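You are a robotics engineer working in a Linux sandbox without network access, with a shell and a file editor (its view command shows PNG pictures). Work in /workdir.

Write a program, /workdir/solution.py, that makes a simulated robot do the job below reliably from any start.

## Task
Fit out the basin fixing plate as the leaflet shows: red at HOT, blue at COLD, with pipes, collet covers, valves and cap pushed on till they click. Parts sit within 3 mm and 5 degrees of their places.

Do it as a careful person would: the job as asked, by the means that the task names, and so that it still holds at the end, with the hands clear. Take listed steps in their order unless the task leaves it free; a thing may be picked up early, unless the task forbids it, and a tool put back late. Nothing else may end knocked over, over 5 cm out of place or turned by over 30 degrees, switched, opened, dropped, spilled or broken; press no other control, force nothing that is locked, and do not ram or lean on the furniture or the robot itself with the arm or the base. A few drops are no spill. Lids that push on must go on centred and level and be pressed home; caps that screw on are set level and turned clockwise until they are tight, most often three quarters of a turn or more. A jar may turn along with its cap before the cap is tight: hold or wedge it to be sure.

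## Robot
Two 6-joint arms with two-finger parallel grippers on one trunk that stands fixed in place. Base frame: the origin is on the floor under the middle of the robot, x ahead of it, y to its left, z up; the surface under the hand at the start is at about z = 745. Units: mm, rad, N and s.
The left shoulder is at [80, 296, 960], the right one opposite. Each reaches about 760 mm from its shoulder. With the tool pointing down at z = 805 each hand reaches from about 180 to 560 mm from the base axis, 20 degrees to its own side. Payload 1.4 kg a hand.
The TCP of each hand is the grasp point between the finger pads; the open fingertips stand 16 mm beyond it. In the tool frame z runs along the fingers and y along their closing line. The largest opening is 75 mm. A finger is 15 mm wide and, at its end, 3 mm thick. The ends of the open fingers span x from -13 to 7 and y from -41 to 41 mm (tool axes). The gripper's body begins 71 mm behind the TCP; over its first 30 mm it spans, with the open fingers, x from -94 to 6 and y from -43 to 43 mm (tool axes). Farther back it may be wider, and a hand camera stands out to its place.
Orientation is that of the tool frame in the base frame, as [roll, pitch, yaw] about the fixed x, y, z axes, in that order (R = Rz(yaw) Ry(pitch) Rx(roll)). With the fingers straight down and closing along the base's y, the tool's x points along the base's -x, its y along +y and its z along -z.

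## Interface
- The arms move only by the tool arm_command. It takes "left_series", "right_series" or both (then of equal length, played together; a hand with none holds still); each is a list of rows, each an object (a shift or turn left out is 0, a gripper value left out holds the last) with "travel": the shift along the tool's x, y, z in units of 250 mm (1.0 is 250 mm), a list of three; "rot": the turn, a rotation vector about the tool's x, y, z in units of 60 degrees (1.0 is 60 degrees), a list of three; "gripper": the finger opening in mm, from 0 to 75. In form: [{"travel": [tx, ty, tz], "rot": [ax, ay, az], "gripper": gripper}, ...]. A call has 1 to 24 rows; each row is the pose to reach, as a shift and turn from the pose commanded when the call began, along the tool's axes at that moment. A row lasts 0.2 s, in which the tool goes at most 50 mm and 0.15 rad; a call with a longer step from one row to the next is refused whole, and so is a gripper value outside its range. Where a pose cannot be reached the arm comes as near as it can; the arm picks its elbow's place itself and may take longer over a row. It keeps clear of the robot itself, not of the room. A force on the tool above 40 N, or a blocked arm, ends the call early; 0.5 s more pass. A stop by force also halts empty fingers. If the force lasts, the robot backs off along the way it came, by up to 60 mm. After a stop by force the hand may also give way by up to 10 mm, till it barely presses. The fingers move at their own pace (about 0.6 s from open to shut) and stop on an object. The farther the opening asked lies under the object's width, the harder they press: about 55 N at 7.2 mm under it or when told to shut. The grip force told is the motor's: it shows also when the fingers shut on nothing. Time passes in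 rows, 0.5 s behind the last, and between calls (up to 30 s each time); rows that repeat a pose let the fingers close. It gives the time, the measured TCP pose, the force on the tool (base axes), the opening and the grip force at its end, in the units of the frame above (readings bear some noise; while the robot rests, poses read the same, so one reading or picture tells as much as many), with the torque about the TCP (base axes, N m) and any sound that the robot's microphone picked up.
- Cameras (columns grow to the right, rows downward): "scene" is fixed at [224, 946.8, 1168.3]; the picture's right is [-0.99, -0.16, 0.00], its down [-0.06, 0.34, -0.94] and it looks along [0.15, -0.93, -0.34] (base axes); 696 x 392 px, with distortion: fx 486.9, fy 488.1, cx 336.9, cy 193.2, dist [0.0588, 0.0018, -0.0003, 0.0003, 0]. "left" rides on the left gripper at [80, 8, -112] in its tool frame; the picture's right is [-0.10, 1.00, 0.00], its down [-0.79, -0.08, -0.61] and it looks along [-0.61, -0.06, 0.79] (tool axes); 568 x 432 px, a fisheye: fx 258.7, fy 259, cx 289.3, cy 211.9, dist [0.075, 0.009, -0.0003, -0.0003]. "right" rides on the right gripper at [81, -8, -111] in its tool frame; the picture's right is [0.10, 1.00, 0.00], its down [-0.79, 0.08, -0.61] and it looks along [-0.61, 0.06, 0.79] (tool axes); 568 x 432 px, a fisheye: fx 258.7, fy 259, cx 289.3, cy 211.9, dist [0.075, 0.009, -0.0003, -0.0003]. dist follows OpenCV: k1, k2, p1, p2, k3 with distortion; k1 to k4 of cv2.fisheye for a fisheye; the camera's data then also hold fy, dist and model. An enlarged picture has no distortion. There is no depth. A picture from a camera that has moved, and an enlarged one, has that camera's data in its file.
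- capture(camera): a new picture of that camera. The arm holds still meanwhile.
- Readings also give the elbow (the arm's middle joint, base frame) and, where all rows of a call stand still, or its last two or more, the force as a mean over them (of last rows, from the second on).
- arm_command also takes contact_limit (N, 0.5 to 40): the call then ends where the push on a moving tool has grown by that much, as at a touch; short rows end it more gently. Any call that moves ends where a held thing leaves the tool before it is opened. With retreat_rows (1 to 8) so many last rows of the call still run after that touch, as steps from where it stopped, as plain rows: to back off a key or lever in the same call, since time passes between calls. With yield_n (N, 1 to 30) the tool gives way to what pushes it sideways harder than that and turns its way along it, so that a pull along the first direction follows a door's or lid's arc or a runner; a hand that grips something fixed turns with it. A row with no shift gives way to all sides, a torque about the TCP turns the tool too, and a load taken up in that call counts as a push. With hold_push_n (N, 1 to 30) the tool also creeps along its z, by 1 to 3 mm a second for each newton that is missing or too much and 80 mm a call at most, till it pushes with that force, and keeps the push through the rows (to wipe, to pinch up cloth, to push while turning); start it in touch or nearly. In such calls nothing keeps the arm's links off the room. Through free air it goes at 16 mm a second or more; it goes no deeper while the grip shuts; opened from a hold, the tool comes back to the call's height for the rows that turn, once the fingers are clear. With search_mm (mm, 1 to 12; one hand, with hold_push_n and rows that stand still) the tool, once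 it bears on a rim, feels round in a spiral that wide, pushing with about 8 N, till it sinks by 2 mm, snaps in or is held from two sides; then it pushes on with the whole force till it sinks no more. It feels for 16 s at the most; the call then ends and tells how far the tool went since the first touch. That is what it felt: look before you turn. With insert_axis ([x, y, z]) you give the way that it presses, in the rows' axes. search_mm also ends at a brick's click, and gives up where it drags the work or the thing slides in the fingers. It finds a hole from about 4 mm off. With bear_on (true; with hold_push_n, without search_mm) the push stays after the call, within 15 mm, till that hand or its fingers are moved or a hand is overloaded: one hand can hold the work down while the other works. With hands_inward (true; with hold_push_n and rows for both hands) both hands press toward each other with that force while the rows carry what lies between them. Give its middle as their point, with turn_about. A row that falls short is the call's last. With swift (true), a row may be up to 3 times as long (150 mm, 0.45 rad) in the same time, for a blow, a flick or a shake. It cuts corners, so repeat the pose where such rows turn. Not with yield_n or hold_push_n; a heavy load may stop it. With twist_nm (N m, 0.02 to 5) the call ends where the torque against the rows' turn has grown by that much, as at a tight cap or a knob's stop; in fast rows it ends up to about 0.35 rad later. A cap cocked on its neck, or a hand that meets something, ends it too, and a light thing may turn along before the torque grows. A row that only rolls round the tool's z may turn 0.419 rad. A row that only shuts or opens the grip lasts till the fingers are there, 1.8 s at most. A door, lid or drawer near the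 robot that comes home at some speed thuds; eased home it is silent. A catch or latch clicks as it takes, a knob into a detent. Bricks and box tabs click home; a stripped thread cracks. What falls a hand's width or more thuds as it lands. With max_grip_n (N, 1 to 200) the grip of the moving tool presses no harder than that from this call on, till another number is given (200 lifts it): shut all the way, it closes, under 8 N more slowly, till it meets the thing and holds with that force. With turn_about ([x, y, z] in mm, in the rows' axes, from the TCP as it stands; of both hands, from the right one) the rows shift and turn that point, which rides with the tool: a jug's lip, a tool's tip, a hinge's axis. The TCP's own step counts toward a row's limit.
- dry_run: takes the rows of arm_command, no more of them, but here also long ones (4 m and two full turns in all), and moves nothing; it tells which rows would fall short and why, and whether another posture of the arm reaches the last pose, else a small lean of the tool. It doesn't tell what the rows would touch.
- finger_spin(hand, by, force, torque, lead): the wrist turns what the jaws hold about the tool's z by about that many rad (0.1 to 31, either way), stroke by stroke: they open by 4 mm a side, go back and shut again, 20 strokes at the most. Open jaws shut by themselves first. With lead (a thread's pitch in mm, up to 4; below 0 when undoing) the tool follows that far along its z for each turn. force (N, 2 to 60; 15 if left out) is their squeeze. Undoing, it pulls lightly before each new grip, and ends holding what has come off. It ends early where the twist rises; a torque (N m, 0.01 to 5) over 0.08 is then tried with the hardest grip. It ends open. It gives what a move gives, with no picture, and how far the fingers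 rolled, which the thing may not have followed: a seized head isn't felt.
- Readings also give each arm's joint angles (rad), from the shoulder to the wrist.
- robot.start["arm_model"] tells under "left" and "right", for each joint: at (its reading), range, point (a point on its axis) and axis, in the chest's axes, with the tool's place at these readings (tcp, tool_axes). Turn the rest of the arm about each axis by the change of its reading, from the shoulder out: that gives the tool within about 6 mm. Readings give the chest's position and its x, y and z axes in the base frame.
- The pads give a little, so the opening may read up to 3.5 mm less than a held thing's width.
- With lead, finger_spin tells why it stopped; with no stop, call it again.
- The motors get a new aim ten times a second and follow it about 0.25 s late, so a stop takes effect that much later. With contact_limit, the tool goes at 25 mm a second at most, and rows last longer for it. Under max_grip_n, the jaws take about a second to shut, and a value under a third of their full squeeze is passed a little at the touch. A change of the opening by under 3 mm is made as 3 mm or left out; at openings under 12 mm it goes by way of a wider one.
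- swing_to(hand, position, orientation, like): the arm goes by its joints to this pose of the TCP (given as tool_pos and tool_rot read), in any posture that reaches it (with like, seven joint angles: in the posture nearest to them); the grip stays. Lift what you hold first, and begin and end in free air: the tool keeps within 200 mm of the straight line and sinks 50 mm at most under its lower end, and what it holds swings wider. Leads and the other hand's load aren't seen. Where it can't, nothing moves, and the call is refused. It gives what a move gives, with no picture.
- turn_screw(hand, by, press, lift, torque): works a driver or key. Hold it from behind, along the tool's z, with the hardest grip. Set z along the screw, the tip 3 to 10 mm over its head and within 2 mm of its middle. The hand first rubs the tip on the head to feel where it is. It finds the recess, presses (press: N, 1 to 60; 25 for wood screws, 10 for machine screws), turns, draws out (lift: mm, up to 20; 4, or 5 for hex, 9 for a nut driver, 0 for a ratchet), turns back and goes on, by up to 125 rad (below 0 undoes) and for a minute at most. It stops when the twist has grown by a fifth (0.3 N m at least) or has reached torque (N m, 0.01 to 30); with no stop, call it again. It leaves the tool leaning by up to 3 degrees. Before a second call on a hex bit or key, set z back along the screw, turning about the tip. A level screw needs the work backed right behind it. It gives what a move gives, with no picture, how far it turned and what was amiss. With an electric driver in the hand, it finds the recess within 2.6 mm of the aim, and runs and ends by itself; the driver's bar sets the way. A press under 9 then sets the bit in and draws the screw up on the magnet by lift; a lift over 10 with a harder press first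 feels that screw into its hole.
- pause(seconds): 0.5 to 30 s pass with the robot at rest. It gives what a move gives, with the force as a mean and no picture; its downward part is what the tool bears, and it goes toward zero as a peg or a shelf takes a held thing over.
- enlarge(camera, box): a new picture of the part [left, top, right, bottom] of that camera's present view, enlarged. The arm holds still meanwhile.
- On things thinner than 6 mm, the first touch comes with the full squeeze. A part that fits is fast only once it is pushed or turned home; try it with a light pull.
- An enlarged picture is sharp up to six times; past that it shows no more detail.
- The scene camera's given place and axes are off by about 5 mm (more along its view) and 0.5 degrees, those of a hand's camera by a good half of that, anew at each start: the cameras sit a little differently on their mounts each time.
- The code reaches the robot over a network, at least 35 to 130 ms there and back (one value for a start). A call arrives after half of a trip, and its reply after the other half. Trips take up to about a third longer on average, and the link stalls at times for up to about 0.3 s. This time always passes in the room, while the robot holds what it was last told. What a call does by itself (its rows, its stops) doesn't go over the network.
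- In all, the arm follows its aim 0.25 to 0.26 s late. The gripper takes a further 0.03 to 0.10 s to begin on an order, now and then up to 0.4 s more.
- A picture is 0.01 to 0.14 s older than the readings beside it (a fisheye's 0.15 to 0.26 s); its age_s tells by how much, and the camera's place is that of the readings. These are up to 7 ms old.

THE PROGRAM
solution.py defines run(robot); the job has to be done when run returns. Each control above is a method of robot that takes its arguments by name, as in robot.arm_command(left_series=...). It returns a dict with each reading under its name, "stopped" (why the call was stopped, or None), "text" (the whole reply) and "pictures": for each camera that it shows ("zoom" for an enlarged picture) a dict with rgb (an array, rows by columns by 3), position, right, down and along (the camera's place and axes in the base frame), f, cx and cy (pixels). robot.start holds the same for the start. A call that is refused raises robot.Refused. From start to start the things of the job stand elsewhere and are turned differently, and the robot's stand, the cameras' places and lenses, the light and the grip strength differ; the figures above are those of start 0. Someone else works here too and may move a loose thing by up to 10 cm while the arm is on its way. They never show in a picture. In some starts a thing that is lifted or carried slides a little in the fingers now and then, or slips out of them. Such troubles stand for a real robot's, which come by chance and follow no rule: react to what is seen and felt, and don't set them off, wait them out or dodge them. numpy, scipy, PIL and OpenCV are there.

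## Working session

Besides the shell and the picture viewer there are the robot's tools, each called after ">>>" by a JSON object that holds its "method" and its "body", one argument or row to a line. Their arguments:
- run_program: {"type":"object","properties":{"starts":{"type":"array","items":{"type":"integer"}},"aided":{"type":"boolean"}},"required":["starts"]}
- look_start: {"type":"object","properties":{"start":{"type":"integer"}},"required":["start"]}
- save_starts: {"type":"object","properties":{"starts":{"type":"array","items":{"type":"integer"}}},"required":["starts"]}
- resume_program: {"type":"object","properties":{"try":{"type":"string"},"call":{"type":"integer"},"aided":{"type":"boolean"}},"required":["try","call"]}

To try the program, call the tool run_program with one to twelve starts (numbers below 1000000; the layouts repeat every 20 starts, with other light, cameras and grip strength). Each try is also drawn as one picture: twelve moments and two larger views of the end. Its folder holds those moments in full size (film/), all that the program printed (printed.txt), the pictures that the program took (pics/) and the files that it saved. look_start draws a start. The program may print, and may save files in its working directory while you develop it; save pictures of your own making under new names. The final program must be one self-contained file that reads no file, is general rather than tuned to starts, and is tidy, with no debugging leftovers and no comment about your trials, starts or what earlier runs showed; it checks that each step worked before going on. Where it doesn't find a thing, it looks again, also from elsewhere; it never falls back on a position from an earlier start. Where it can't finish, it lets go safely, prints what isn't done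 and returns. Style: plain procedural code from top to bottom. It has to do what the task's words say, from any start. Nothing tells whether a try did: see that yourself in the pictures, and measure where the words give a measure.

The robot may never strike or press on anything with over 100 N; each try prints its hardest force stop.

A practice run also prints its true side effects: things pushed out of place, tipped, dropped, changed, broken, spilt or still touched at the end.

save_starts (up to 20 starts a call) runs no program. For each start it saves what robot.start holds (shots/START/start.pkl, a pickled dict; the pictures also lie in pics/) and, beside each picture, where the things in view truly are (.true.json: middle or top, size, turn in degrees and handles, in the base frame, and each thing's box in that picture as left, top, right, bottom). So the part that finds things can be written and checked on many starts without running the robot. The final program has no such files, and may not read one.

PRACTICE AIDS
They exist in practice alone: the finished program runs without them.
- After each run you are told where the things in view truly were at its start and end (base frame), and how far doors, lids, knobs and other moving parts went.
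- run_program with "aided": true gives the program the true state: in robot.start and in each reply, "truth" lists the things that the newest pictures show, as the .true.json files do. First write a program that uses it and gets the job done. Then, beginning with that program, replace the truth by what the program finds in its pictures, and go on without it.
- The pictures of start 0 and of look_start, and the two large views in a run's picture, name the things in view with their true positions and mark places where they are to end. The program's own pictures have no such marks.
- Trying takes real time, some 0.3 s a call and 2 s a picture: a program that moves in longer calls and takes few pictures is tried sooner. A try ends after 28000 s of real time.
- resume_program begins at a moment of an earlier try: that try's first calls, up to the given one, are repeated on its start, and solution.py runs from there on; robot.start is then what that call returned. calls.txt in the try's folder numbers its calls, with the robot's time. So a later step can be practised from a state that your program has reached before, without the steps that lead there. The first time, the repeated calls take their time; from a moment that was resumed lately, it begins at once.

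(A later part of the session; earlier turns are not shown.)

```bash
cd /workdir && cat dev/src/00_head.py dev/src/10_poses.py dev/src/20_mesh.py dev/src/30_models.py
```

```text
"""Fit out the basin fixing plate as the leaflet shows."""
import cv2
import numpy as np
from scipy.linalg import block_diag
from scipy.optimize import least_squares
from scipy.sparse import coo_matrix
from scipy.sparse.csgraph import connected_components
from scipy.spatial import ConvexHull
from scipy.spatial.transform import Rotation

X, Y, Z = np.eye(3)


# ---------------------------------------------------------------- poses (4 x 4 matrices, mm)

def unit(v):
    return v / np.maximum(np.linalg.norm(v, axis=-1, keepdims=True), 1e-12)


def spin(vector):
    """Rotation matrix of a rotation vector."""
    return cv2.Rodrigues(np.asarray(vector, float))[0]


def spin_of(matrix):
    return Rotation.from_matrix(matrix).as_rotvec()


def pose(at=(0, 0, 0), axes=np.eye(3)):
    T = np.eye(4)
    T[:3, :3], T[:3, 3] = axes, at
    return T


def turn(axis, degrees):
    return pose(axes=spin(np.radians(degrees) * np.asarray(axis, float)))


def inverse(T):
    return pose(-T[:3, :3].T @ T[:3, 3], T[:3, :3].T)


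def apply(T, points):
    return np.asarray(points, float) @ T[:3, :3].T + T[:3, 3]


def shifted(T, shift):
    return pose(shift) @ T


def nudged(T, step, about):
    """T turned by step[:3] about a point and shifted by step[3:], in the base frame."""
    return pose(about + step[3:], spin(step[:3])) @ pose(-about) @ T


def between(A, B, share):
    return pose(A[:3, 3] + share * (B[:3, 3] - A[:3, 3]),
                A[:3, :3] @ spin(share * spin_of(A[:3, :3].T @ B[:3, :3])))


def angle(a, b):
    """Angle between two directions, in degrees."""
    return np.degrees(np.arccos(np.clip(unit(a) @ unit(b), -1, 1)))


def apart(A, B):
    """Distance (mm) and turn (degrees) between two poses."""
    return (np.linalg.norm(A[:3, 3] - B[:3, 3]),
            np.degrees(np.linalg.norm(spin_of(A[:3, :3].T @ B[:3, :3]))))


def heading(v):
    return np.degrees(np.arctan2(v[1], v[0]))


def aligned(a, b):
    """The least rotation that takes direction a to direction b."""
    axis = np.cross(a, b)
    if np.linalg.norm(axis) < 1e-9:
        axis = np.cross(a, X if abs(unit(a)[0]) < 0.9 else Y)
    return spin(unit(axis) * np.radians(angle(a, b)))


def cross_matrix(v):
    o = np.zeros(len(v))
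    return np.stack([o, -v[:, 2], v[:, 1], v[:, 2], o, -v[:, 0], -v[:, 1], v[:, 0], o], 1).reshape(-1, 3, 3)


# ---------------------------------------------------------------- shapes made of convex pieces

def mesh(grid, colour, solid=True, lines=False):
    """A piece from rings of corners (ring, side, xyz), listed from the bottom up and anticlockwise.

    It keeps its edges, each with the normals of its two faces, and its convex hull.
    The first and the last ring only close the outline. With lines, every ring is a drawn line.
    """
    after = np.roll(grid, -1, 1)
    normal = unit(np.cross(after[1:] - grid[:-1], grid[1:] - after[:-1]))
    rings = [grid[1:-1], after[1:-1], normal[:-1], normal[1:]]
    ribs = [grid[:-1], grid[1:], np.roll(normal, 1, 1), normal]
    start, end, left, right = (np.concatenate([a.reshape(-1, 3), b.reshape(-1, 3)]) for a, b in zip(rings, ribs))
    sharp = (left * right).sum(1) < 0.92
    sharp[:rings[0].size // 3] |= lines
    keep = sharp | ((left * right).sum(1) < 0.99999) & (not lines)
    piece = dict(start=start[keep], end=end[keep], left=left[keep], right=right[keep], sharp=sharp[keep],
                 colour=colour, hull=None)
    if solid:
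        stride = 3 if grid.shape[1] == 48 else 1
        corners = grid[:, ::stride].reshape(-1, 3)
        hull = ConvexHull(corners)
        planes = hull.equations[np.unique(hull.equations.round(3) + 0.0, axis=0, return_index=True)[1]]
        corners = corners[hull.vertices]
        middle = (corners.min(0) + corners.max(0)) / 2
        piece["hull"] = dict(planes=planes, corners=corners, middle=middle, colour=colour,
                             radius=np.linalg.norm(corners - middle, axis=1).max())
    return piece


def lathe(profile, colour, place=np.eye(4), sides=48, **kind):
    """A turned piece; the profile lists (radius, height) from the bottom's inside round to the top's."""
    r, z = np.array(profile, float).T[:, :, None]
    a = np.arange(sides) * 2 * np.pi / sides
    return mesh(apply(place, np.stack([r * np.cos(a), r * np.sin(a), z + 0 * a], 2)), colour, **kind)


def rod(radius, low, high, colour, place=np.eye(4), sides=48):
    return lathe([(0, low), (radius, low), (radius, high), (0, high)], colour, place, sides)


def tube(bore, radius, low, high, colour, place=np.eye(4), foot=0.0, shoulder=0.0):
    """A tube with a chamfer of the given size at its foot and at its shoulder."""
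    lower = [(radius - foot, low), (radius, low + foot)] if foot else [(radius, low)]
    upper = [(radius, high - shoulder), (radius - shoulder, high)] if shoulder else [(radius, high)]
    return lathe([(bore, low + 1), (bore, low)] + lower + upper + [(bore, high), (bore, high - 1)], colour, place)


def band(radius, heights, place=np.eye(4)):
    """Lines drawn round a cylinder."""
    return lathe([(radius, z) for z in [heights[0] - 1, *heights, heights[-1] + 1]], None, place, solid=False, lines=True)


def hole(radius, low, high, place):
    return lathe([(radius + 1, high), (radius, high), (radius, low), (radius + 1, low)], None, place, solid=False)


def slabs(levels, colour):
    """A piece with rectangular sections (z, x from, x to, y from, y to), listed from the bottom up."""
    rings = np.array([[(x0, y0, z), (x1, y0, z), (x1, y1, z), (x0, y1, z)] for z, x0, x1, y0, y1 in levels], float)
    ends = rings[[0, -1]].mean(1, keepdims=True).repeat(4, 1)
    return mesh(np.concatenate([ends[:1], rings, ends[1:]]), colour)


def box(xs, ys, zs, colour):
    return slabs([(z, *sorted(xs), *sorted(ys)) for z in zs], colour)


def shape(pieces, spacing=1.5):
    """Joins pieces and spreads sample points along their edges."""
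    start, end, left, right, sharp = (np.concatenate([p[key] for p in pieces])
                                      for key in ("start", "end", "left", "right", "sharp"))
    colour = np.concatenate([[p["colour"] or ""] * len(p["sharp"]) for p in pieces])
    length = np.linalg.norm(end - start, axis=1)
    count = np.ceil(length / np.maximum(spacing, length / 60) - 1e-6).astype(int)
    edge = np.repeat(np.arange(len(count)), count)
    share = (np.arange(len(edge)) - (np.cumsum(count) - count)[edge] + 0.5) / count[edge]
    hulls = [p["hull"] for p in pieces if p["hull"]]
    corners = np.concatenate([h["corners"] for h in hulls])
    middle = (corners.min(0) + corners.max(0)) / 2
    return dict(points=start[edge] + share[:, None] * (end - start)[edge], along=unit(end - start)[edge],
                left=left[edge], right=right[edge], sharp=sharp[edge], colour=colour[edge], edge=edge, share=share,
                hulls=hulls, corners=corners, middle=middle, radius=np.linalg.norm(corners - middle, axis=1).max())


def hidden(points, eye, things):
    """Which points a thing (shape, pose) hides from the eye."""
    result = np.zeros(len(points), bool)
    for body, T in things:
        back = inverse(T)
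        start = apply(back, points)
        ray = apply(back, eye) - start
        for hull in body["hulls"]:
            offset = hull["middle"] - start
            share = np.clip((offset * ray).sum(1) / (ray * ray).sum(1), 0, 1)
            near = np.flatnonzero(~result & (np.linalg.norm(offset - share[:, None] * ray, axis=1) < hull["radius"]))
            if len(near):
                height = start[near] @ hull["planes"][:, :3].T + hull["planes"][:, 3] + 0.15
                rate = ray[near] @ hull["planes"][:, :3].T + 1e-9
                meet = -height / rate
                result[near] = np.where(rate < 0, meet, 0).max(1).clip(0) < np.where(rate > 0, meet, 1).min(1).clip(None, 1)
    return result


def clearance(points, things, enough=30.0):
    """For each point, about how far it is from the nearest thing (negative inside one)."""
    result = np.full(len(points), float(enough))
    middle = points.mean(0)
    spread = np.linalg.norm(points - middle, axis=1).max() + enough
    for body, T in things:
        if np.linalg.norm(apply(T, body["middle"]) - middle) > spread + body["radius"]:
            continue
        local = apply(inverse(T), points)
        for hull in body["hulls"]:
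            near = np.flatnonzero(((local - hull["middle"]) ** 2).sum(1) < (hull["radius"] + enough) ** 2)
            if len(near):
                gap = (local[near] @ hull["planes"][:, :3].T + hull["planes"][:, 3]).max(1)
                result[near] = np.minimum(result[near], gap)
    return result


# ---------------------------------------------------------------- the kit and the hand
# The work frame has its origin on the board's top under the middle of the plate,
# x away from the labels, y toward HOT and z up. A part's z is its axis, from its foot.

BENCH = -12.0
PITCH = 70.0
FLOOR = 28.0
BRASS_TOP = 50.0
WASTE_TOP = 56.0
BLOCK_TOP = 64.0
PATCH_TOP = BLOCK_TOP + 12
PIPE_TOP = FLOOR + 95
WASTE_PIPE_TOP = FLOOR + 85


def plate_shape():
    pieces = [box((-70, 70), (-130, 130), (0, 12), "wood"), box((-40, 45), (-102.5, 102.5), (12, 14), "grey"),
              tube(17.8, 21, 14, WASTE_TOP, "grey"), band(21, [27.5]),
              rod(15, 18, 70, "grey", pose((0, 0, 30)) @ turn(Y, 90))]
    for side, colour in ((1, "red"), (-1, "blue")):
        socket = pose((0, side * PITCH, 0))
        inlet = socket @ pose((0, 0, 24)) @ turn(Y, 90)
        pieces += [box((-47.8, 47.8), (side * 106.3, side * 129.7), (12, BLOCK_TOP), "wood"),
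                   tube(0.5, 3.5, BLOCK_TOP, 83, "grey", pose((0, side * 118, 0)), shoulder=2.3),
                   tube(9.4, 14, 14, BRASS_TOP, "brass", socket), band(14, [27.5], socket),
                   rod(10, 12, 36, "brass", inlet), rod(7.5, 36, 70, colour, inlet),
                   box((-65, -47), (side * 48, side * 92), (11, 12.1), colour)]
    return shape(pieces)


def board_shape():
    pieces = [box((-160, 120), (-440, 440), (BENCH, 0), "wood"), tube(16.8, 22, 0, 15.5, "wood", pose((50, -265, 0)))]
    pieces += [tube(8.5, 13.3, 0, 22, "wood", pose((x, y, 0))) for x, y in ((-50, 190), (65, -190))]
    pieces += [tube(0.5, 6.8, 0, 15.5, "wood", pose((x, y, 0)), shoulder=1.5) for x, y in ((-115, 270), (-40, -335))]
    pieces += [box((25, 95), (y - 6, y + 6), (0, 16), "wood") for y in (210, 370)]
    for sx in (1, -1):
        for sy in (1, -1):
            pieces += [box((sx * 71, sx * 79.5), (sy * 107, sy * 131), (0, 9), "wood"),
                       box((sx * 46, sx * 79.5), (sy * 131, sy * 139.5), (0, 9), "wood")]
    return shape(pieces)


def valve_shape(colour):
    outlet = pose((0, 0, 29.5)) @ turn(Y, -90)
    return shape([tube(8, 13, 0, 42, "chrome", shoulder=3), band(13, [20.3]), rod(4, 42, 47, "chrome"),
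                  lathe([(0, 47), (15.5, 47), (16.7, 48.2), (16.7, 60), (13.7, 63), (0, 63)], colour),
                  rod(6.5, 11, 29, "chrome", outlet), rod(8.5, 20, 25.3, "chrome", outlet)])


def patch_shape():
    holes = [hole(r, 0, 12, pose((0, y, 0))) for r, y in ((18.5, 0), (10, PITCH), (10, -PITCH), (4.3, 118), (4.3, -118))]
    return shape([box((-45, 45), (-130, 130), (0, 12), "green")] + holes)


def part_shape(kind, colour):
    if kind == "valve":
        return valve_shape(colour)
    if kind == "patch":
        return patch_shape()
    return shape({"pipe": [tube(5.4, 7.5, 0, 95, colour, foot=0.9, shoulder=0.9), band(7.5, [22, 24.5])],
                  "waste": [tube(13.6, 16, 0, 85, colour, foot=0.9, shoulder=0.9), band(16, [28, 30.6])],
                  "cover": [tube(8.2, 15, 0, 10, colour, shoulder=1.5)],
                  "rose": [tube(8.5, 25, 0, 12, colour, shoulder=3.5)],
                  "collar": [tube(16.8, 28, 0, 11, colour, shoulder=2.5)],
                  "cap": [lathe([(16.5, 1), (16.5, 0), (20.5, 0), (20.5, 18.2), (19, 20), (0, 20)], colour)]}[kind])


FINGER_SECTIONS = [(-71, -94, 7, 0, 22.5), (-58, -94, 7, 0, 22.5), (-50, -68, 7, 0, 22.5), (-35, -47, 7, 0, 17),
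                   (-10, -28, 7, 0, 6.8), (10, -12, 7, 0, 3.8), (16, -7, 5.5, 0, 2.8)]


def finger_shape(side):
    """A finger in the tool's axes, with its gripping face at y = 0."""
    levels = [(z, x0, x1, *sorted((side * y0, side * y1))) for z, x0, x1, y0, y1 in FINGER_SECTIONS]
    return shape([slabs(levels[a:b], "black") for a, b in ((0, 3), (2, 4), (3, 5), (4, 7))])


def palm_shape(side):
    """The gripper's body, wrist and camera in the tool's axes."""
    wrist = pose((-44, 0, 0))
    return shape([box((-84, 7), (-43, 43), (-91, -71), "black"), rod(30, -200, -91, "black", wrist, 12),
                  box((-88, -60), (-16, 16), (-115, -91), "black"), box((-125, -60), (-32, 32), (-200, -125), "black"),
                  box((-20, 75), (side * 8 - 8, side * 8 + 8), (-134, -116), "black"),
                  rod(17, -30, 2, "black", pose((80, side * 8, -112)) @ turn(Y, -37.6), 8)])


def skin(body, spacing):
    """Points spread over the faces of a shape's hulls."""
    points = []
    for hull in body["hulls"]:
        for a, b, c in hull["corners"][ConvexHull(hull["corners"]).simplices]:
            n = int(max(np.linalg.norm(b - a), np.linalg.norm(c - a), np.linalg.norm(c - b)) / spacing * 2) + 1
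            u, v = np.triu_indices(n + 1)
            points.append(a + np.outer(u / n, b - a) + np.outer(1 - v / n, c - a))
    points = np.concatenate([body["corners"]] + points)
    return points[np.unique((points / spacing).round(), axis=0, return_index=True)[1]]


PLATE = plate_shape()
BOARD = board_shape()
BENCH_TOP = shape([box((-600, 600), (-900, 900), (BENCH - 60, BENCH), "wood")])
PLINTH = shape([box((-200, 168), (-500, 500), (700, 895), "black")])
FINGERS = {side: finger_shape(side) for side in (1, -1)}
SIDE = {"left": 1, "right": -1}
PALM = {hand: palm_shape(side) for hand, side in SIDE.items()}
```

```bash
cd /workdir && cat dev/src/40_fit.py dev/src/50_arm.py
```

```text
# ---------------------------------------------------------------- fitting shapes to pictures

def lens_of(picture):
    return dict(focal=np.array([picture["f"], picture.get("fy", picture["f"])]),
                centre=np.array([picture["cx"], picture["cy"]]), size=np.array(picture["rgb"].shape[1::-1]),
                fisheye=np.array(picture["dist"][:4]) if picture.get("model") == "fisheye" else None)


def make_view(picture, T):
    """A picture with its lens and the camera's pose (columns: right, down, along)."""
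    lab = cv2.cvtColor(picture["rgb"].astype(np.float32) / 255, cv2.COLOR_RGB2Lab)
    gain = 50 / max(np.median(lab[..., 0]), 20) * np.float32([1, 1.5, 1.5])
    return dict(lens_of(picture), T=T, rgb=picture["rgb"], lab=cv2.GaussianBlur(lab * gain, (0, 0), 0.8))


def camera_pose(picture):
    axes = np.stack([picture["right"], picture["down"], picture["along"]], 1)
    return pose(picture["position"], Rotation.from_matrix(axes).as_matrix())


def project(view, points):
    local = apply(inverse(view["T"]), np.atleast_2d(points))
    if view["fisheye"] is None:
        return view["centre"] + view["focal"] * local[:, :2] / np.maximum(local[:, 2:], 1.0)
    theta = np.arctan2(np.linalg.norm(local[:, :2], axis=1), local[:, 2])
    bent = theta * np.polyval([*view["fisheye"][::-1], 1], theta ** 2)
    return view["centre"] + view["focal"] * unit(local[:, :2]) * bent[:, None]


def sight(view, pixels):
    """Directions of pixels in the camera's own axes."""
    flat = (np.atleast_2d(pixels) - view["centre"]) / view["focal"]
    if view["fisheye"] is None:
        return unit(np.c_[flat, np.ones(len(flat))])
    theta = bent = np.linalg.norm(flat, axis=1)
    for _ in range(10):
        theta = bent / np.polyval([*view["fisheye"][::-1], 1], theta ** 2)
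    return np.c_[unit(flat) * np.sin(theta)[:, None], np.cos(theta)]


def in_picture(view, pixels, border=3):
    return (pixels > border).all(1) & (pixels < view["size"] - 1 - border).all(1)


def sample(image, pixels):
    flat = pixels.reshape(len(pixels), -1, 2).astype(np.float32)
    values = cv2.remap(image, flat, None, cv2.INTER_LINEAR, borderMode=cv2.BORDER_REPLICATE)
    return values.reshape(pixels.shape[:-1] + image.shape[2:])


def visible_edges(view, body, T, others=(), most=600):
    """Indices of the shape's edge samples that the view shows."""
    ray = apply(inverse(T), view["T"][:3, 3]) - body["points"]
    left, right = (body["left"] * ray).sum(1) > 0, (body["right"] * ray).sum(1) > 0
    index = np.flatnonzero((left != right) | body["sharp"] & left)
    index = index[in_picture(view, project(view, apply(T, body["points"][index])))] if len(index) else index
    index = index[::1 + len(index) // (2 * most)]
    return index[~hidden(apply(T, body["points"][index]), view["T"][:3, 3], [(body, T), *others, *view.get("hand", ())])]


def edge_lines(view, points, along):
    """Pixels of edge samples, the edges' normals there and how far (px a mm) a shift moves them across."""
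    pixels = project(view, points)
    slope = np.stack([project(view, points + 0.1 * axis) - pixels for axis in (X, Y, Z)], 2) / 0.1
    normal = unit(np.einsum("nij,nj->ni", slope, along))[:, ::-1] * (1, -1)
    return pixels, normal, np.einsum("ni,nij->nj", normal, slope)


def edge_profiles(view, pixels, normal, reach):
    """Offsets (px) across each edge, and how much like that edge the picture is there (0 to 1)."""
    offsets = np.arange(-reach - 1, reach + 2)
    line = pixels[:, None] + offsets[:, None] * normal[:, None]
    side = 1.5 * normal[:, None, ::-1] * (1, -1)
    before, middle, after = (sample(view["lab"], line + k * side) for k in (-1, 0, 1))
    mean = (before + middle + after) / 3
    across = np.linalg.norm(mean[:, 2:] - mean[:, :-2], axis=2) / 2
    lengthwise = np.linalg.norm(after - before, axis=2)[:, 1:-1] / 3
    return offsets[1:-1], np.maximum(across - 0.7 * lengthwise, 0)


def edge_offsets(view, pixels, normal, blur):
    """For each sample the offset (px) to the picture's edges within about blur px, and its weight."""
    offsets, strength = edge_profiles(view, pixels, normal, int(2.5 * blur.max()) + 2)
    before, here, after = strength[:, :-2], strength[:, 1:-1], strength[:, 2:]
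    peak = (here > before) & (here >= after)
    place = offsets[1:-1] + peak * 0.5 * (before - after) / np.minimum(before - 2 * here + after, -1e-6)
    vote = peak * here ** 2 / (here ** 2 + 4) * np.sqrt(here.clip(0, 9)) * np.exp(-0.5 * (place / blur[:, None]) ** 2)
    total = vote.sum(1) + 1e-9
    return (vote * place).sum(1) / total, total / (total + 0.5)


def fit_pose(body, T, views, others=(), blurs=(2, 1.4, 1, 0.7, 0.5, 0.35, 0.3), hold=None, most=600):
    """Moves a shape till its edges lie on the pictures' edges, seeking within each blur (mm) in turn.

    hold(T) gives further equations (rows, wanted values) for the step. Returns the pose and the share of edges found.
    """
    found = 0.0
    for blur in blurs:
        middle = apply(T, body["middle"])
        rows, wanted = [np.diag([body["radius"]] * 3 + [1] * 3) * 0.3 / blur], [np.zeros(6)]
        weights = [np.zeros(5)]
        for view in views:
            index = visible_edges(view, body, T, others, most)
            if len(index) < 8:
                continue
            points = apply(T, body["points"][index])
            pixels, normal, slope = edge_lines(view, points, body["along"][index] @ T[:3, :3].T)
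            scale = np.linalg.norm(slope, axis=1)
            offset, weight = edge_offsets(view, pixels, normal, np.maximum(blur * scale, 0.8))
            trust = np.sqrt(weight / (1 + (0.4 * scale) ** 2))
            rows.append(trust[:, None] * np.c_[np.cross(points - middle, slope), slope])
            wanted.append(trust * offset)
            weights.append(weight)
        if hold:
            more = hold(T)
            rows, wanted = rows + [more[0]], wanted + [more[1]]
        step = np.linalg.lstsq(np.concatenate(rows), np.concatenate(wanted), rcond=None)[0]
        T, found = nudged(T, step, middle), np.concatenate(weights).mean()
    return T, found


def near_pose(body, aim, turns, shifts):
    """Equations that keep a fit near a pose: within turns (degrees) about and shifts (mm) along that pose's axes."""
    rows = block_diag(aim[:3, :3].T, aim[:3, :3].T) * 3 / np.r_[np.radians(turns), shifts][:, None]
    return lambda T: (rows, rows @ np.r_[spin_of(aim[:3, :3] @ T[:3, :3].T), apply(aim - T, body["middle"])])


# ---------------------------------------------------------------- the arms

JOINT_LOW = np.array([-2.583, -1.536, 0.035, -1.536, 0.035, -2.059])
JOINT_HIGH = np.array([3.019, 2.059, 3.054, 1.536, 3.107, 2.059])
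UPPER_ARM, FOREARM, WRIST = 264.0, np.array([245.0, 0, 60]), 74.0
TOOL_OFFSET = np.array([44.0, 0, 166.3])
TOOL_AXES = np.array([[0, 0, 1.0], [0, 1, 0], [-1, 0, 0]])
FRICTION = np.array([0.004, 0.018, 0.010, 0.011, 0.011, 0.012])
LEAST_STEP = np.array([0.002, 0.003, 0.005, 0.003, 0.003, 0.003])
SAG = np.array([0.0009, 0.0013, 0.004])
PLAY = np.array([0.0028, 0.001, 0.0002, 0.0005, 0.002, 0.0007])
ERROR_SPREAD = np.r_[[0.04] * 6, [0.001] * 3, [0.0005] * 6, [0.004] * 3, [4.0] * 3, [0.005] * 3, [1.5] * 3]

WORLD = {}
ARM = {}
PART = {}
#D TRACE = []


class Trouble(Exception):
    """A step did not work out."""


def tool_axes(azimuth, tilt):
    """The tool pointing down, leaned by tilt so that it points toward the azimuth, the camera behind it."""
    return (turn(Z, azimuth) @ turn(Y, 180 - tilt))[:3, :3]


def chain(hand, q):
    """Points of the shoulder, elbow, forearm's end and wrist, and the tool's pose, in the robot's frame."""
    side = SIDE[hand]
    R = spin(-side * q[0] * Z)
    shoulder = np.array([60, 300 * side, 960]) + 20 * R[:, 0]
    elbow = shoulder + R @ spin(q[1] * Y) @ (UPPER_ARM * Z)
    R = R @ spin((q[1] + q[2] - np.pi / 2) * Y)
    end = elbow + R @ FOREARM
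    R = R @ spin(q[3] * Y)
    wrist = end + WRIST * R[:, 0]
    R = R @ spin(side * (q[4] - np.pi / 2) * Z) @ TOOL_AXES @ spin(-side * q[5] * Z)
    return np.array([shoulder, elbow, end, wrist]), pose(wrist + R @ TOOL_OFFSET, R)


def joints_for(hand, T):
    """Joint angles for a tool pose in the robot's frame, or for many; NaN where the pose is too far."""
    side = SIDE[hand]
    x, y, z = np.moveaxis(T[..., :3, 3] - T[..., :3, :3] @ TOOL_OFFSET - (60, 300 * side, 960), -1, 0)
    swing = np.arctan2(y, x)
    cos, sin = np.cos(swing)[..., None], np.sin(swing)[..., None]
    ahead, across, above = cos * T[..., 0, :3] + sin * T[..., 1, :3], cos * T[..., 1, :3] - sin * T[..., 0, :3], T[..., 2, :3]
    pitch, yaw = np.arctan2(-above[..., 2], ahead[..., 2]), np.arcsin(across[..., 2].clip(-1, 1))
    below = -np.sin(pitch)[..., None] * ahead - np.cos(pitch)[..., None] * above
    out, up = np.hypot(x, y) - 20 - WRIST * np.cos(pitch), z + WRIST * np.sin(pitch)
    fore = np.linalg.norm(FOREARM)
    cosine = (out ** 2 + up ** 2 - UPPER_ARM ** 2 - fore ** 2) / (2 * UPPER_ARM * fore)
    bend = np.where(abs(cosine) <= 1, np.arccos(cosine.clip(-1, 1)), np.nan)
    shoulder = np.arctan2(out, up) - np.arctan2(fore * np.sin(bend), UPPER_ARM + fore * np.cos(bend))
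    elbow = bend + np.arctan2(FOREARM[2], FOREARM[0])
    return np.stack([-side * swing, shoulder, elbow, pitch - shoulder - elbow + np.pi / 2,
                     np.pi / 2 + side * yaw, side * np.arctan2(below[..., 1], below[..., 0])], -1)


def joint_error(hand, q, lean, error):
    """True minus read joint angles: offsets, sag under the arm's weight and play against the last move."""
    points, T = chain(hand, q)
    weights = np.vstack([(points[:-1] + points[1:]) / 2, apply(T, (-44, 0, -100))])
    outward = np.array([np.cos(q[0]), -SIDE[hand] * np.sin(q[0]), 0])
    load = [((weights[j:] - points[j]) @ outward) @ np.array([14, 10, 4.5, 10])[j:] / 1000 for j in range(3)]
    return error[:6] + np.r_[0, (SAG + error[6:9]) * load, 0, 0] - (PLAY + error[9:15]) * lean


def true_base(hand, error):
    return WORLD["base"] @ nudged(np.eye(4), error[21:27], np.array([60, 300 * SIDE[hand], 900]))


def true_tool(hand, q, lean, error):
    return true_base(hand, error) @ chain(hand, q + joint_error(hand, q, lean, error))[1]


def true_mount(hand, error):
    return pose(error[18:21]) @ ARM[hand]["mount"] @ pose(axes=spin(error[15:18]))


def tool(hand):
    """Where the tool truly is, in the work frame."""
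    arm = ARM[hand]
    return true_tool(hand, arm["q"], arm["lean"], arm["error"])


def motor_angles(hand, T):
    """The readings at which the tool is truly at T, with the joints in the middle of their play."""
    error = ARM[hand]["error"]
    q = joints_for(hand, inverse(true_base(hand, error)) @ T)
    return q if np.isnan(q).any() else q - joint_error(hand, q - error[:6], 0, error)


def posture(hand):
    """The present joint angles without their play."""
    return ARM[hand]["q"] - PLAY * ARM[hand]["lean"]


def motion_matrix(hand, q, point):
    """How each joint turns the tool (first three rows) and shifts a point of it (last three), in the work frame."""
    T = true_tool(hand, q, 0, ARM[hand]["error"])
    steps = [true_tool(hand, q + 1e-4 * joint, 0, ARM[hand]["error"]) @ inverse(T) for joint in np.eye(6)]
    return np.array([np.r_[spin_of(S[:3, :3]), apply(S, point) - point] for S in steps]).T / 1e-4


def ease(q):
    """How far (rad) joint angles stay from the joints' ends and from a stretched elbow."""
    return np.nan_to_num(np.minimum(np.minimum(q - JOINT_LOW, JOINT_HIGH - q).min(-1), (q[..., 2] - 0.45) / 2), nan=-1.0)


def read_pose(reply, hand):
    return pose(reply[hand + "_tool_pos"], Rotation.from_euler("xyz", reply[hand + "_tool_rot"]).as_matrix())


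def take_readings(reply):
    for hand, arm in ARM.items():
        q = joints_for(hand, read_pose(reply, hand))
        if np.isnan(q).any():
            q = np.delete(reply[hand + "_joint angles"], 2)
        arm["lean"] = np.clip(arm["lean"] + (q - arm["q"]) / np.maximum(PLAY, 0.001), -1, 1)
        arm.update(q=q, opening=reply[hand + "_gripper_width"], force=np.array(reply[hand + "_contact_force"]),
                   torque=np.array(reply[hand + "_ft_torque"]))
    return reply


def wake(robot):
    WORLD.update(base=np.eye(4), plate=np.eye(4), leaflet=[])
    for hand in SIDE:
        T, picture = read_pose(robot.start, hand), robot.start["pictures"][hand]
        ARM[hand] = dict(q=joints_for(hand, T), lean=np.zeros(6), aim=T, drift=np.zeros(6), slack=FRICTION.copy(),
                         error=np.zeros(len(ERROR_SPREAD)), held=None, grip=75.0, cast=np.zeros(2),
                         mount=inverse(T) @ camera_pose(picture), lens=lens_of(picture))
    take_readings(robot.start)


def send(robot, hand, aims, grip=None, **options):
    """Plays commanded tool poses (robot's frame); returns the last reply."""
    arm = ARM[hand]
    steps = []
    for aim in aims:
        last = steps[-1] if steps else arm["aim"]
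        distance, degrees = apart(last, aim)
        count = int(max(distance / 48, degrees / 8.3)) + 1
        steps += [between(last, aim, (k + 1) / count) for k in range(count)]
    for first in range(0, len(steps), 24):
        moves = [inverse(arm["aim"]) @ T for T in steps[first:first + 24]]
        rows = [{"travel": (T[:3, 3] / 250).tolist(), "rot": (spin_of(T[:3, :3]) * 3 / np.pi).tolist()} for T in moves]
        if grip is not None:
            rows[0]["gripper"] = arm["grip"] = float(grip)
        reply = take_readings(robot.arm_command(**{hand + "_series": rows}, **options))
        arm["aim"] = steps[first:first + 24][-1]
        reply["cut short"] = bool(reply["stopped"]) or "out of reach" in reply["text"]
        if reply["cut short"] or "hold_push_n" in options:
            arm["aim"] = chain(hand, arm["q"] + arm["drift"])[1]
            break
    return reply


def follow(robot, hand, path, rest=4, grip=None, **options):
    """Takes the joints through a list of postures, aiming ahead of each joint by what its friction and play take."""
    arm = ARM[hand]
    start = last = posture(hand)
    way, aims = np.zeros(6), []
    lag = np.nan_to_num(joints_for(hand, arm["aim"]) - arm["q"] - arm["drift"])
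    still = arm["q"] + arm["drift"] + 0.7 * lag.clip(-arm["slack"], arm["slack"])
    for q in path:
        moving = abs(q - last) > 0.0015
        way, last = np.where(moving, np.sign(q - last), way), np.where(moving, q, last)
        aims.append(chain(hand, np.where(way == 0, still, q + arm["drift"] + way * (arm["slack"] + PLAY)))[1])
    #D before = arm["q"], lag
    reply = send(robot, hand, aims + aims[-1:] * rest, grip, **options)
    #D TRACE.append(dict(hand=hand, start=before[0], lag0=before[1], want=path[-1] - start, way=way, q=arm["q"], aim=joints_for(hand, aims[-1]), miss=path[-1] - posture(hand), drift=arm["drift"], force=arm["force"], torque=arm["torque"], cut=reply["cut short"], n=len(path)))
    if not reply["cut short"] and "hold_push_n" not in options:
        went = abs(posture(hand) - start) > 0.001
        arm["lean"] = np.where(went & (abs(path[-1] - start) > 0.02), way, arm["lean"])
        arm["drift"] = arm["drift"] + 0.6 * abs(way) * (path[-1] - posture(hand)).clip(-0.02, 0.02)
    return reply


def glide(robot, hand, T, pace=12.0, **options):
    """Moves the tool on a straight line, by about pace mm a row."""
    start = tool(hand)
    distance, degrees = apart(start, T)
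    count = int(max(distance, 4 * degrees) / pace) + 1
    path = [motor_angles(hand, between(start, T, (k + 1) / count)) for k in range(count)]
    if np.isnan(path).any():
        raise Trouble("a place is out of reach")
    return follow(robot, hand, path, **options)


def settle(robot, hand, T, point, within=0.5, height=1.0, degrees=1.0):
    """Brings a point that the tool carries to where it is with the tool at T, moving as few joints as will do."""
    weight = np.r_[[57.3 / degrees] * 3, 1 / within, 1 / within, 1 / height]
    for attempt in range(12):
        off = T @ inverse(tool(hand))
        miss = weight * np.r_[spin_of(off[:3, :3]), point - apply(inverse(off), point)]
        #D log('      settle', attempt, miss / weight * np.repeat([57.3, 1], 3))
        if max(np.linalg.norm(miss[:3]), np.linalg.norm(miss[3:5]), abs(miss[5])) < 1:
            return True
        motion = weight[:, None] * motion_matrix(hand, posture(hand), point)
        plans = []
        for chosen in np.array(np.meshgrid(*[(0, 1)] * 6)).reshape(6, -1).T[1:]:
            step = np.linalg.lstsq(motion * chosen, miss, rcond=None)[0] * chosen
            step = np.sign(step) * np.maximum(abs(step), LEAST_STEP)
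            scatter = ((motion * chosen * LEAST_STEP / 2) ** 2).sum()
            plans.append((((miss - motion @ step) ** 2).sum() + scatter, step))
        follow(robot, hand, [posture(hand) + min(plans, key=lambda plan: plan[0])[1]], rest=5)
    return False


def joint_line(start, end, step=0.09):
    count = int(abs(end - start).max() / step) + 1
    shares = np.sin(np.linspace(0, np.pi / 2, int(count * 1.3) + 2)[1:]) ** 2
    return [start + share * (end - start) for share in shares]


def snap(robot, hand, point=None, radius=None):
    """A picture of the hand's camera; with a point, an enlarged one of the ball of that radius round it."""
    arm = ARM[hand]
    if point is None:
        picture = robot.capture(camera=hand)["pictures"][hand]
    else:
        lens = dict(arm["lens"], T=tool(hand) @ true_mount(hand, arm["error"]))
        ball = project(lens, point + radius * unit(np.array(np.meshgrid(*[(-1.0, 0, 1)] * 3)).reshape(3, -1).T))
        size = lens["size"]
        low, high = np.clip(ball.min(0), 0, np.subtract(size, 40)), np.clip(ball.max(0), 40, size)
        picture = robot.enlarge(camera=hand, box=[int(v) for v in (*low, *high)])["pictures"]["zoom"]
    view = make_view(picture, camera_pose(picture))
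    q = joints_for(hand, view["T"] @ inverse(arm["mount"]))
    view.update(camera=hand, q=arm["q"] if np.isnan(q).any() else q, lean=arm["lean"], opening=arm["opening"])
    return placed(view)


def placed(view):
    """Sets a view's true camera pose, and the hand that shows in it, from its readings."""
    hand = view["camera"]
    view["tool"] = true_tool(hand, view["q"], view["lean"], ARM[hand]["error"])
    view["T"] = view["tool"] @ true_mount(hand, ARM[hand]["error"])
    view["hand"] = fingers(view["tool"], view["opening"]) + [(dict(hulls=PALM[hand]["hulls"][:2]), view["tool"])]
    return view


def fingers(T, opening):
    return [(FINGERS[side], T @ pose((0, side * opening / 2, 0))) for side in (1, -1)]
```

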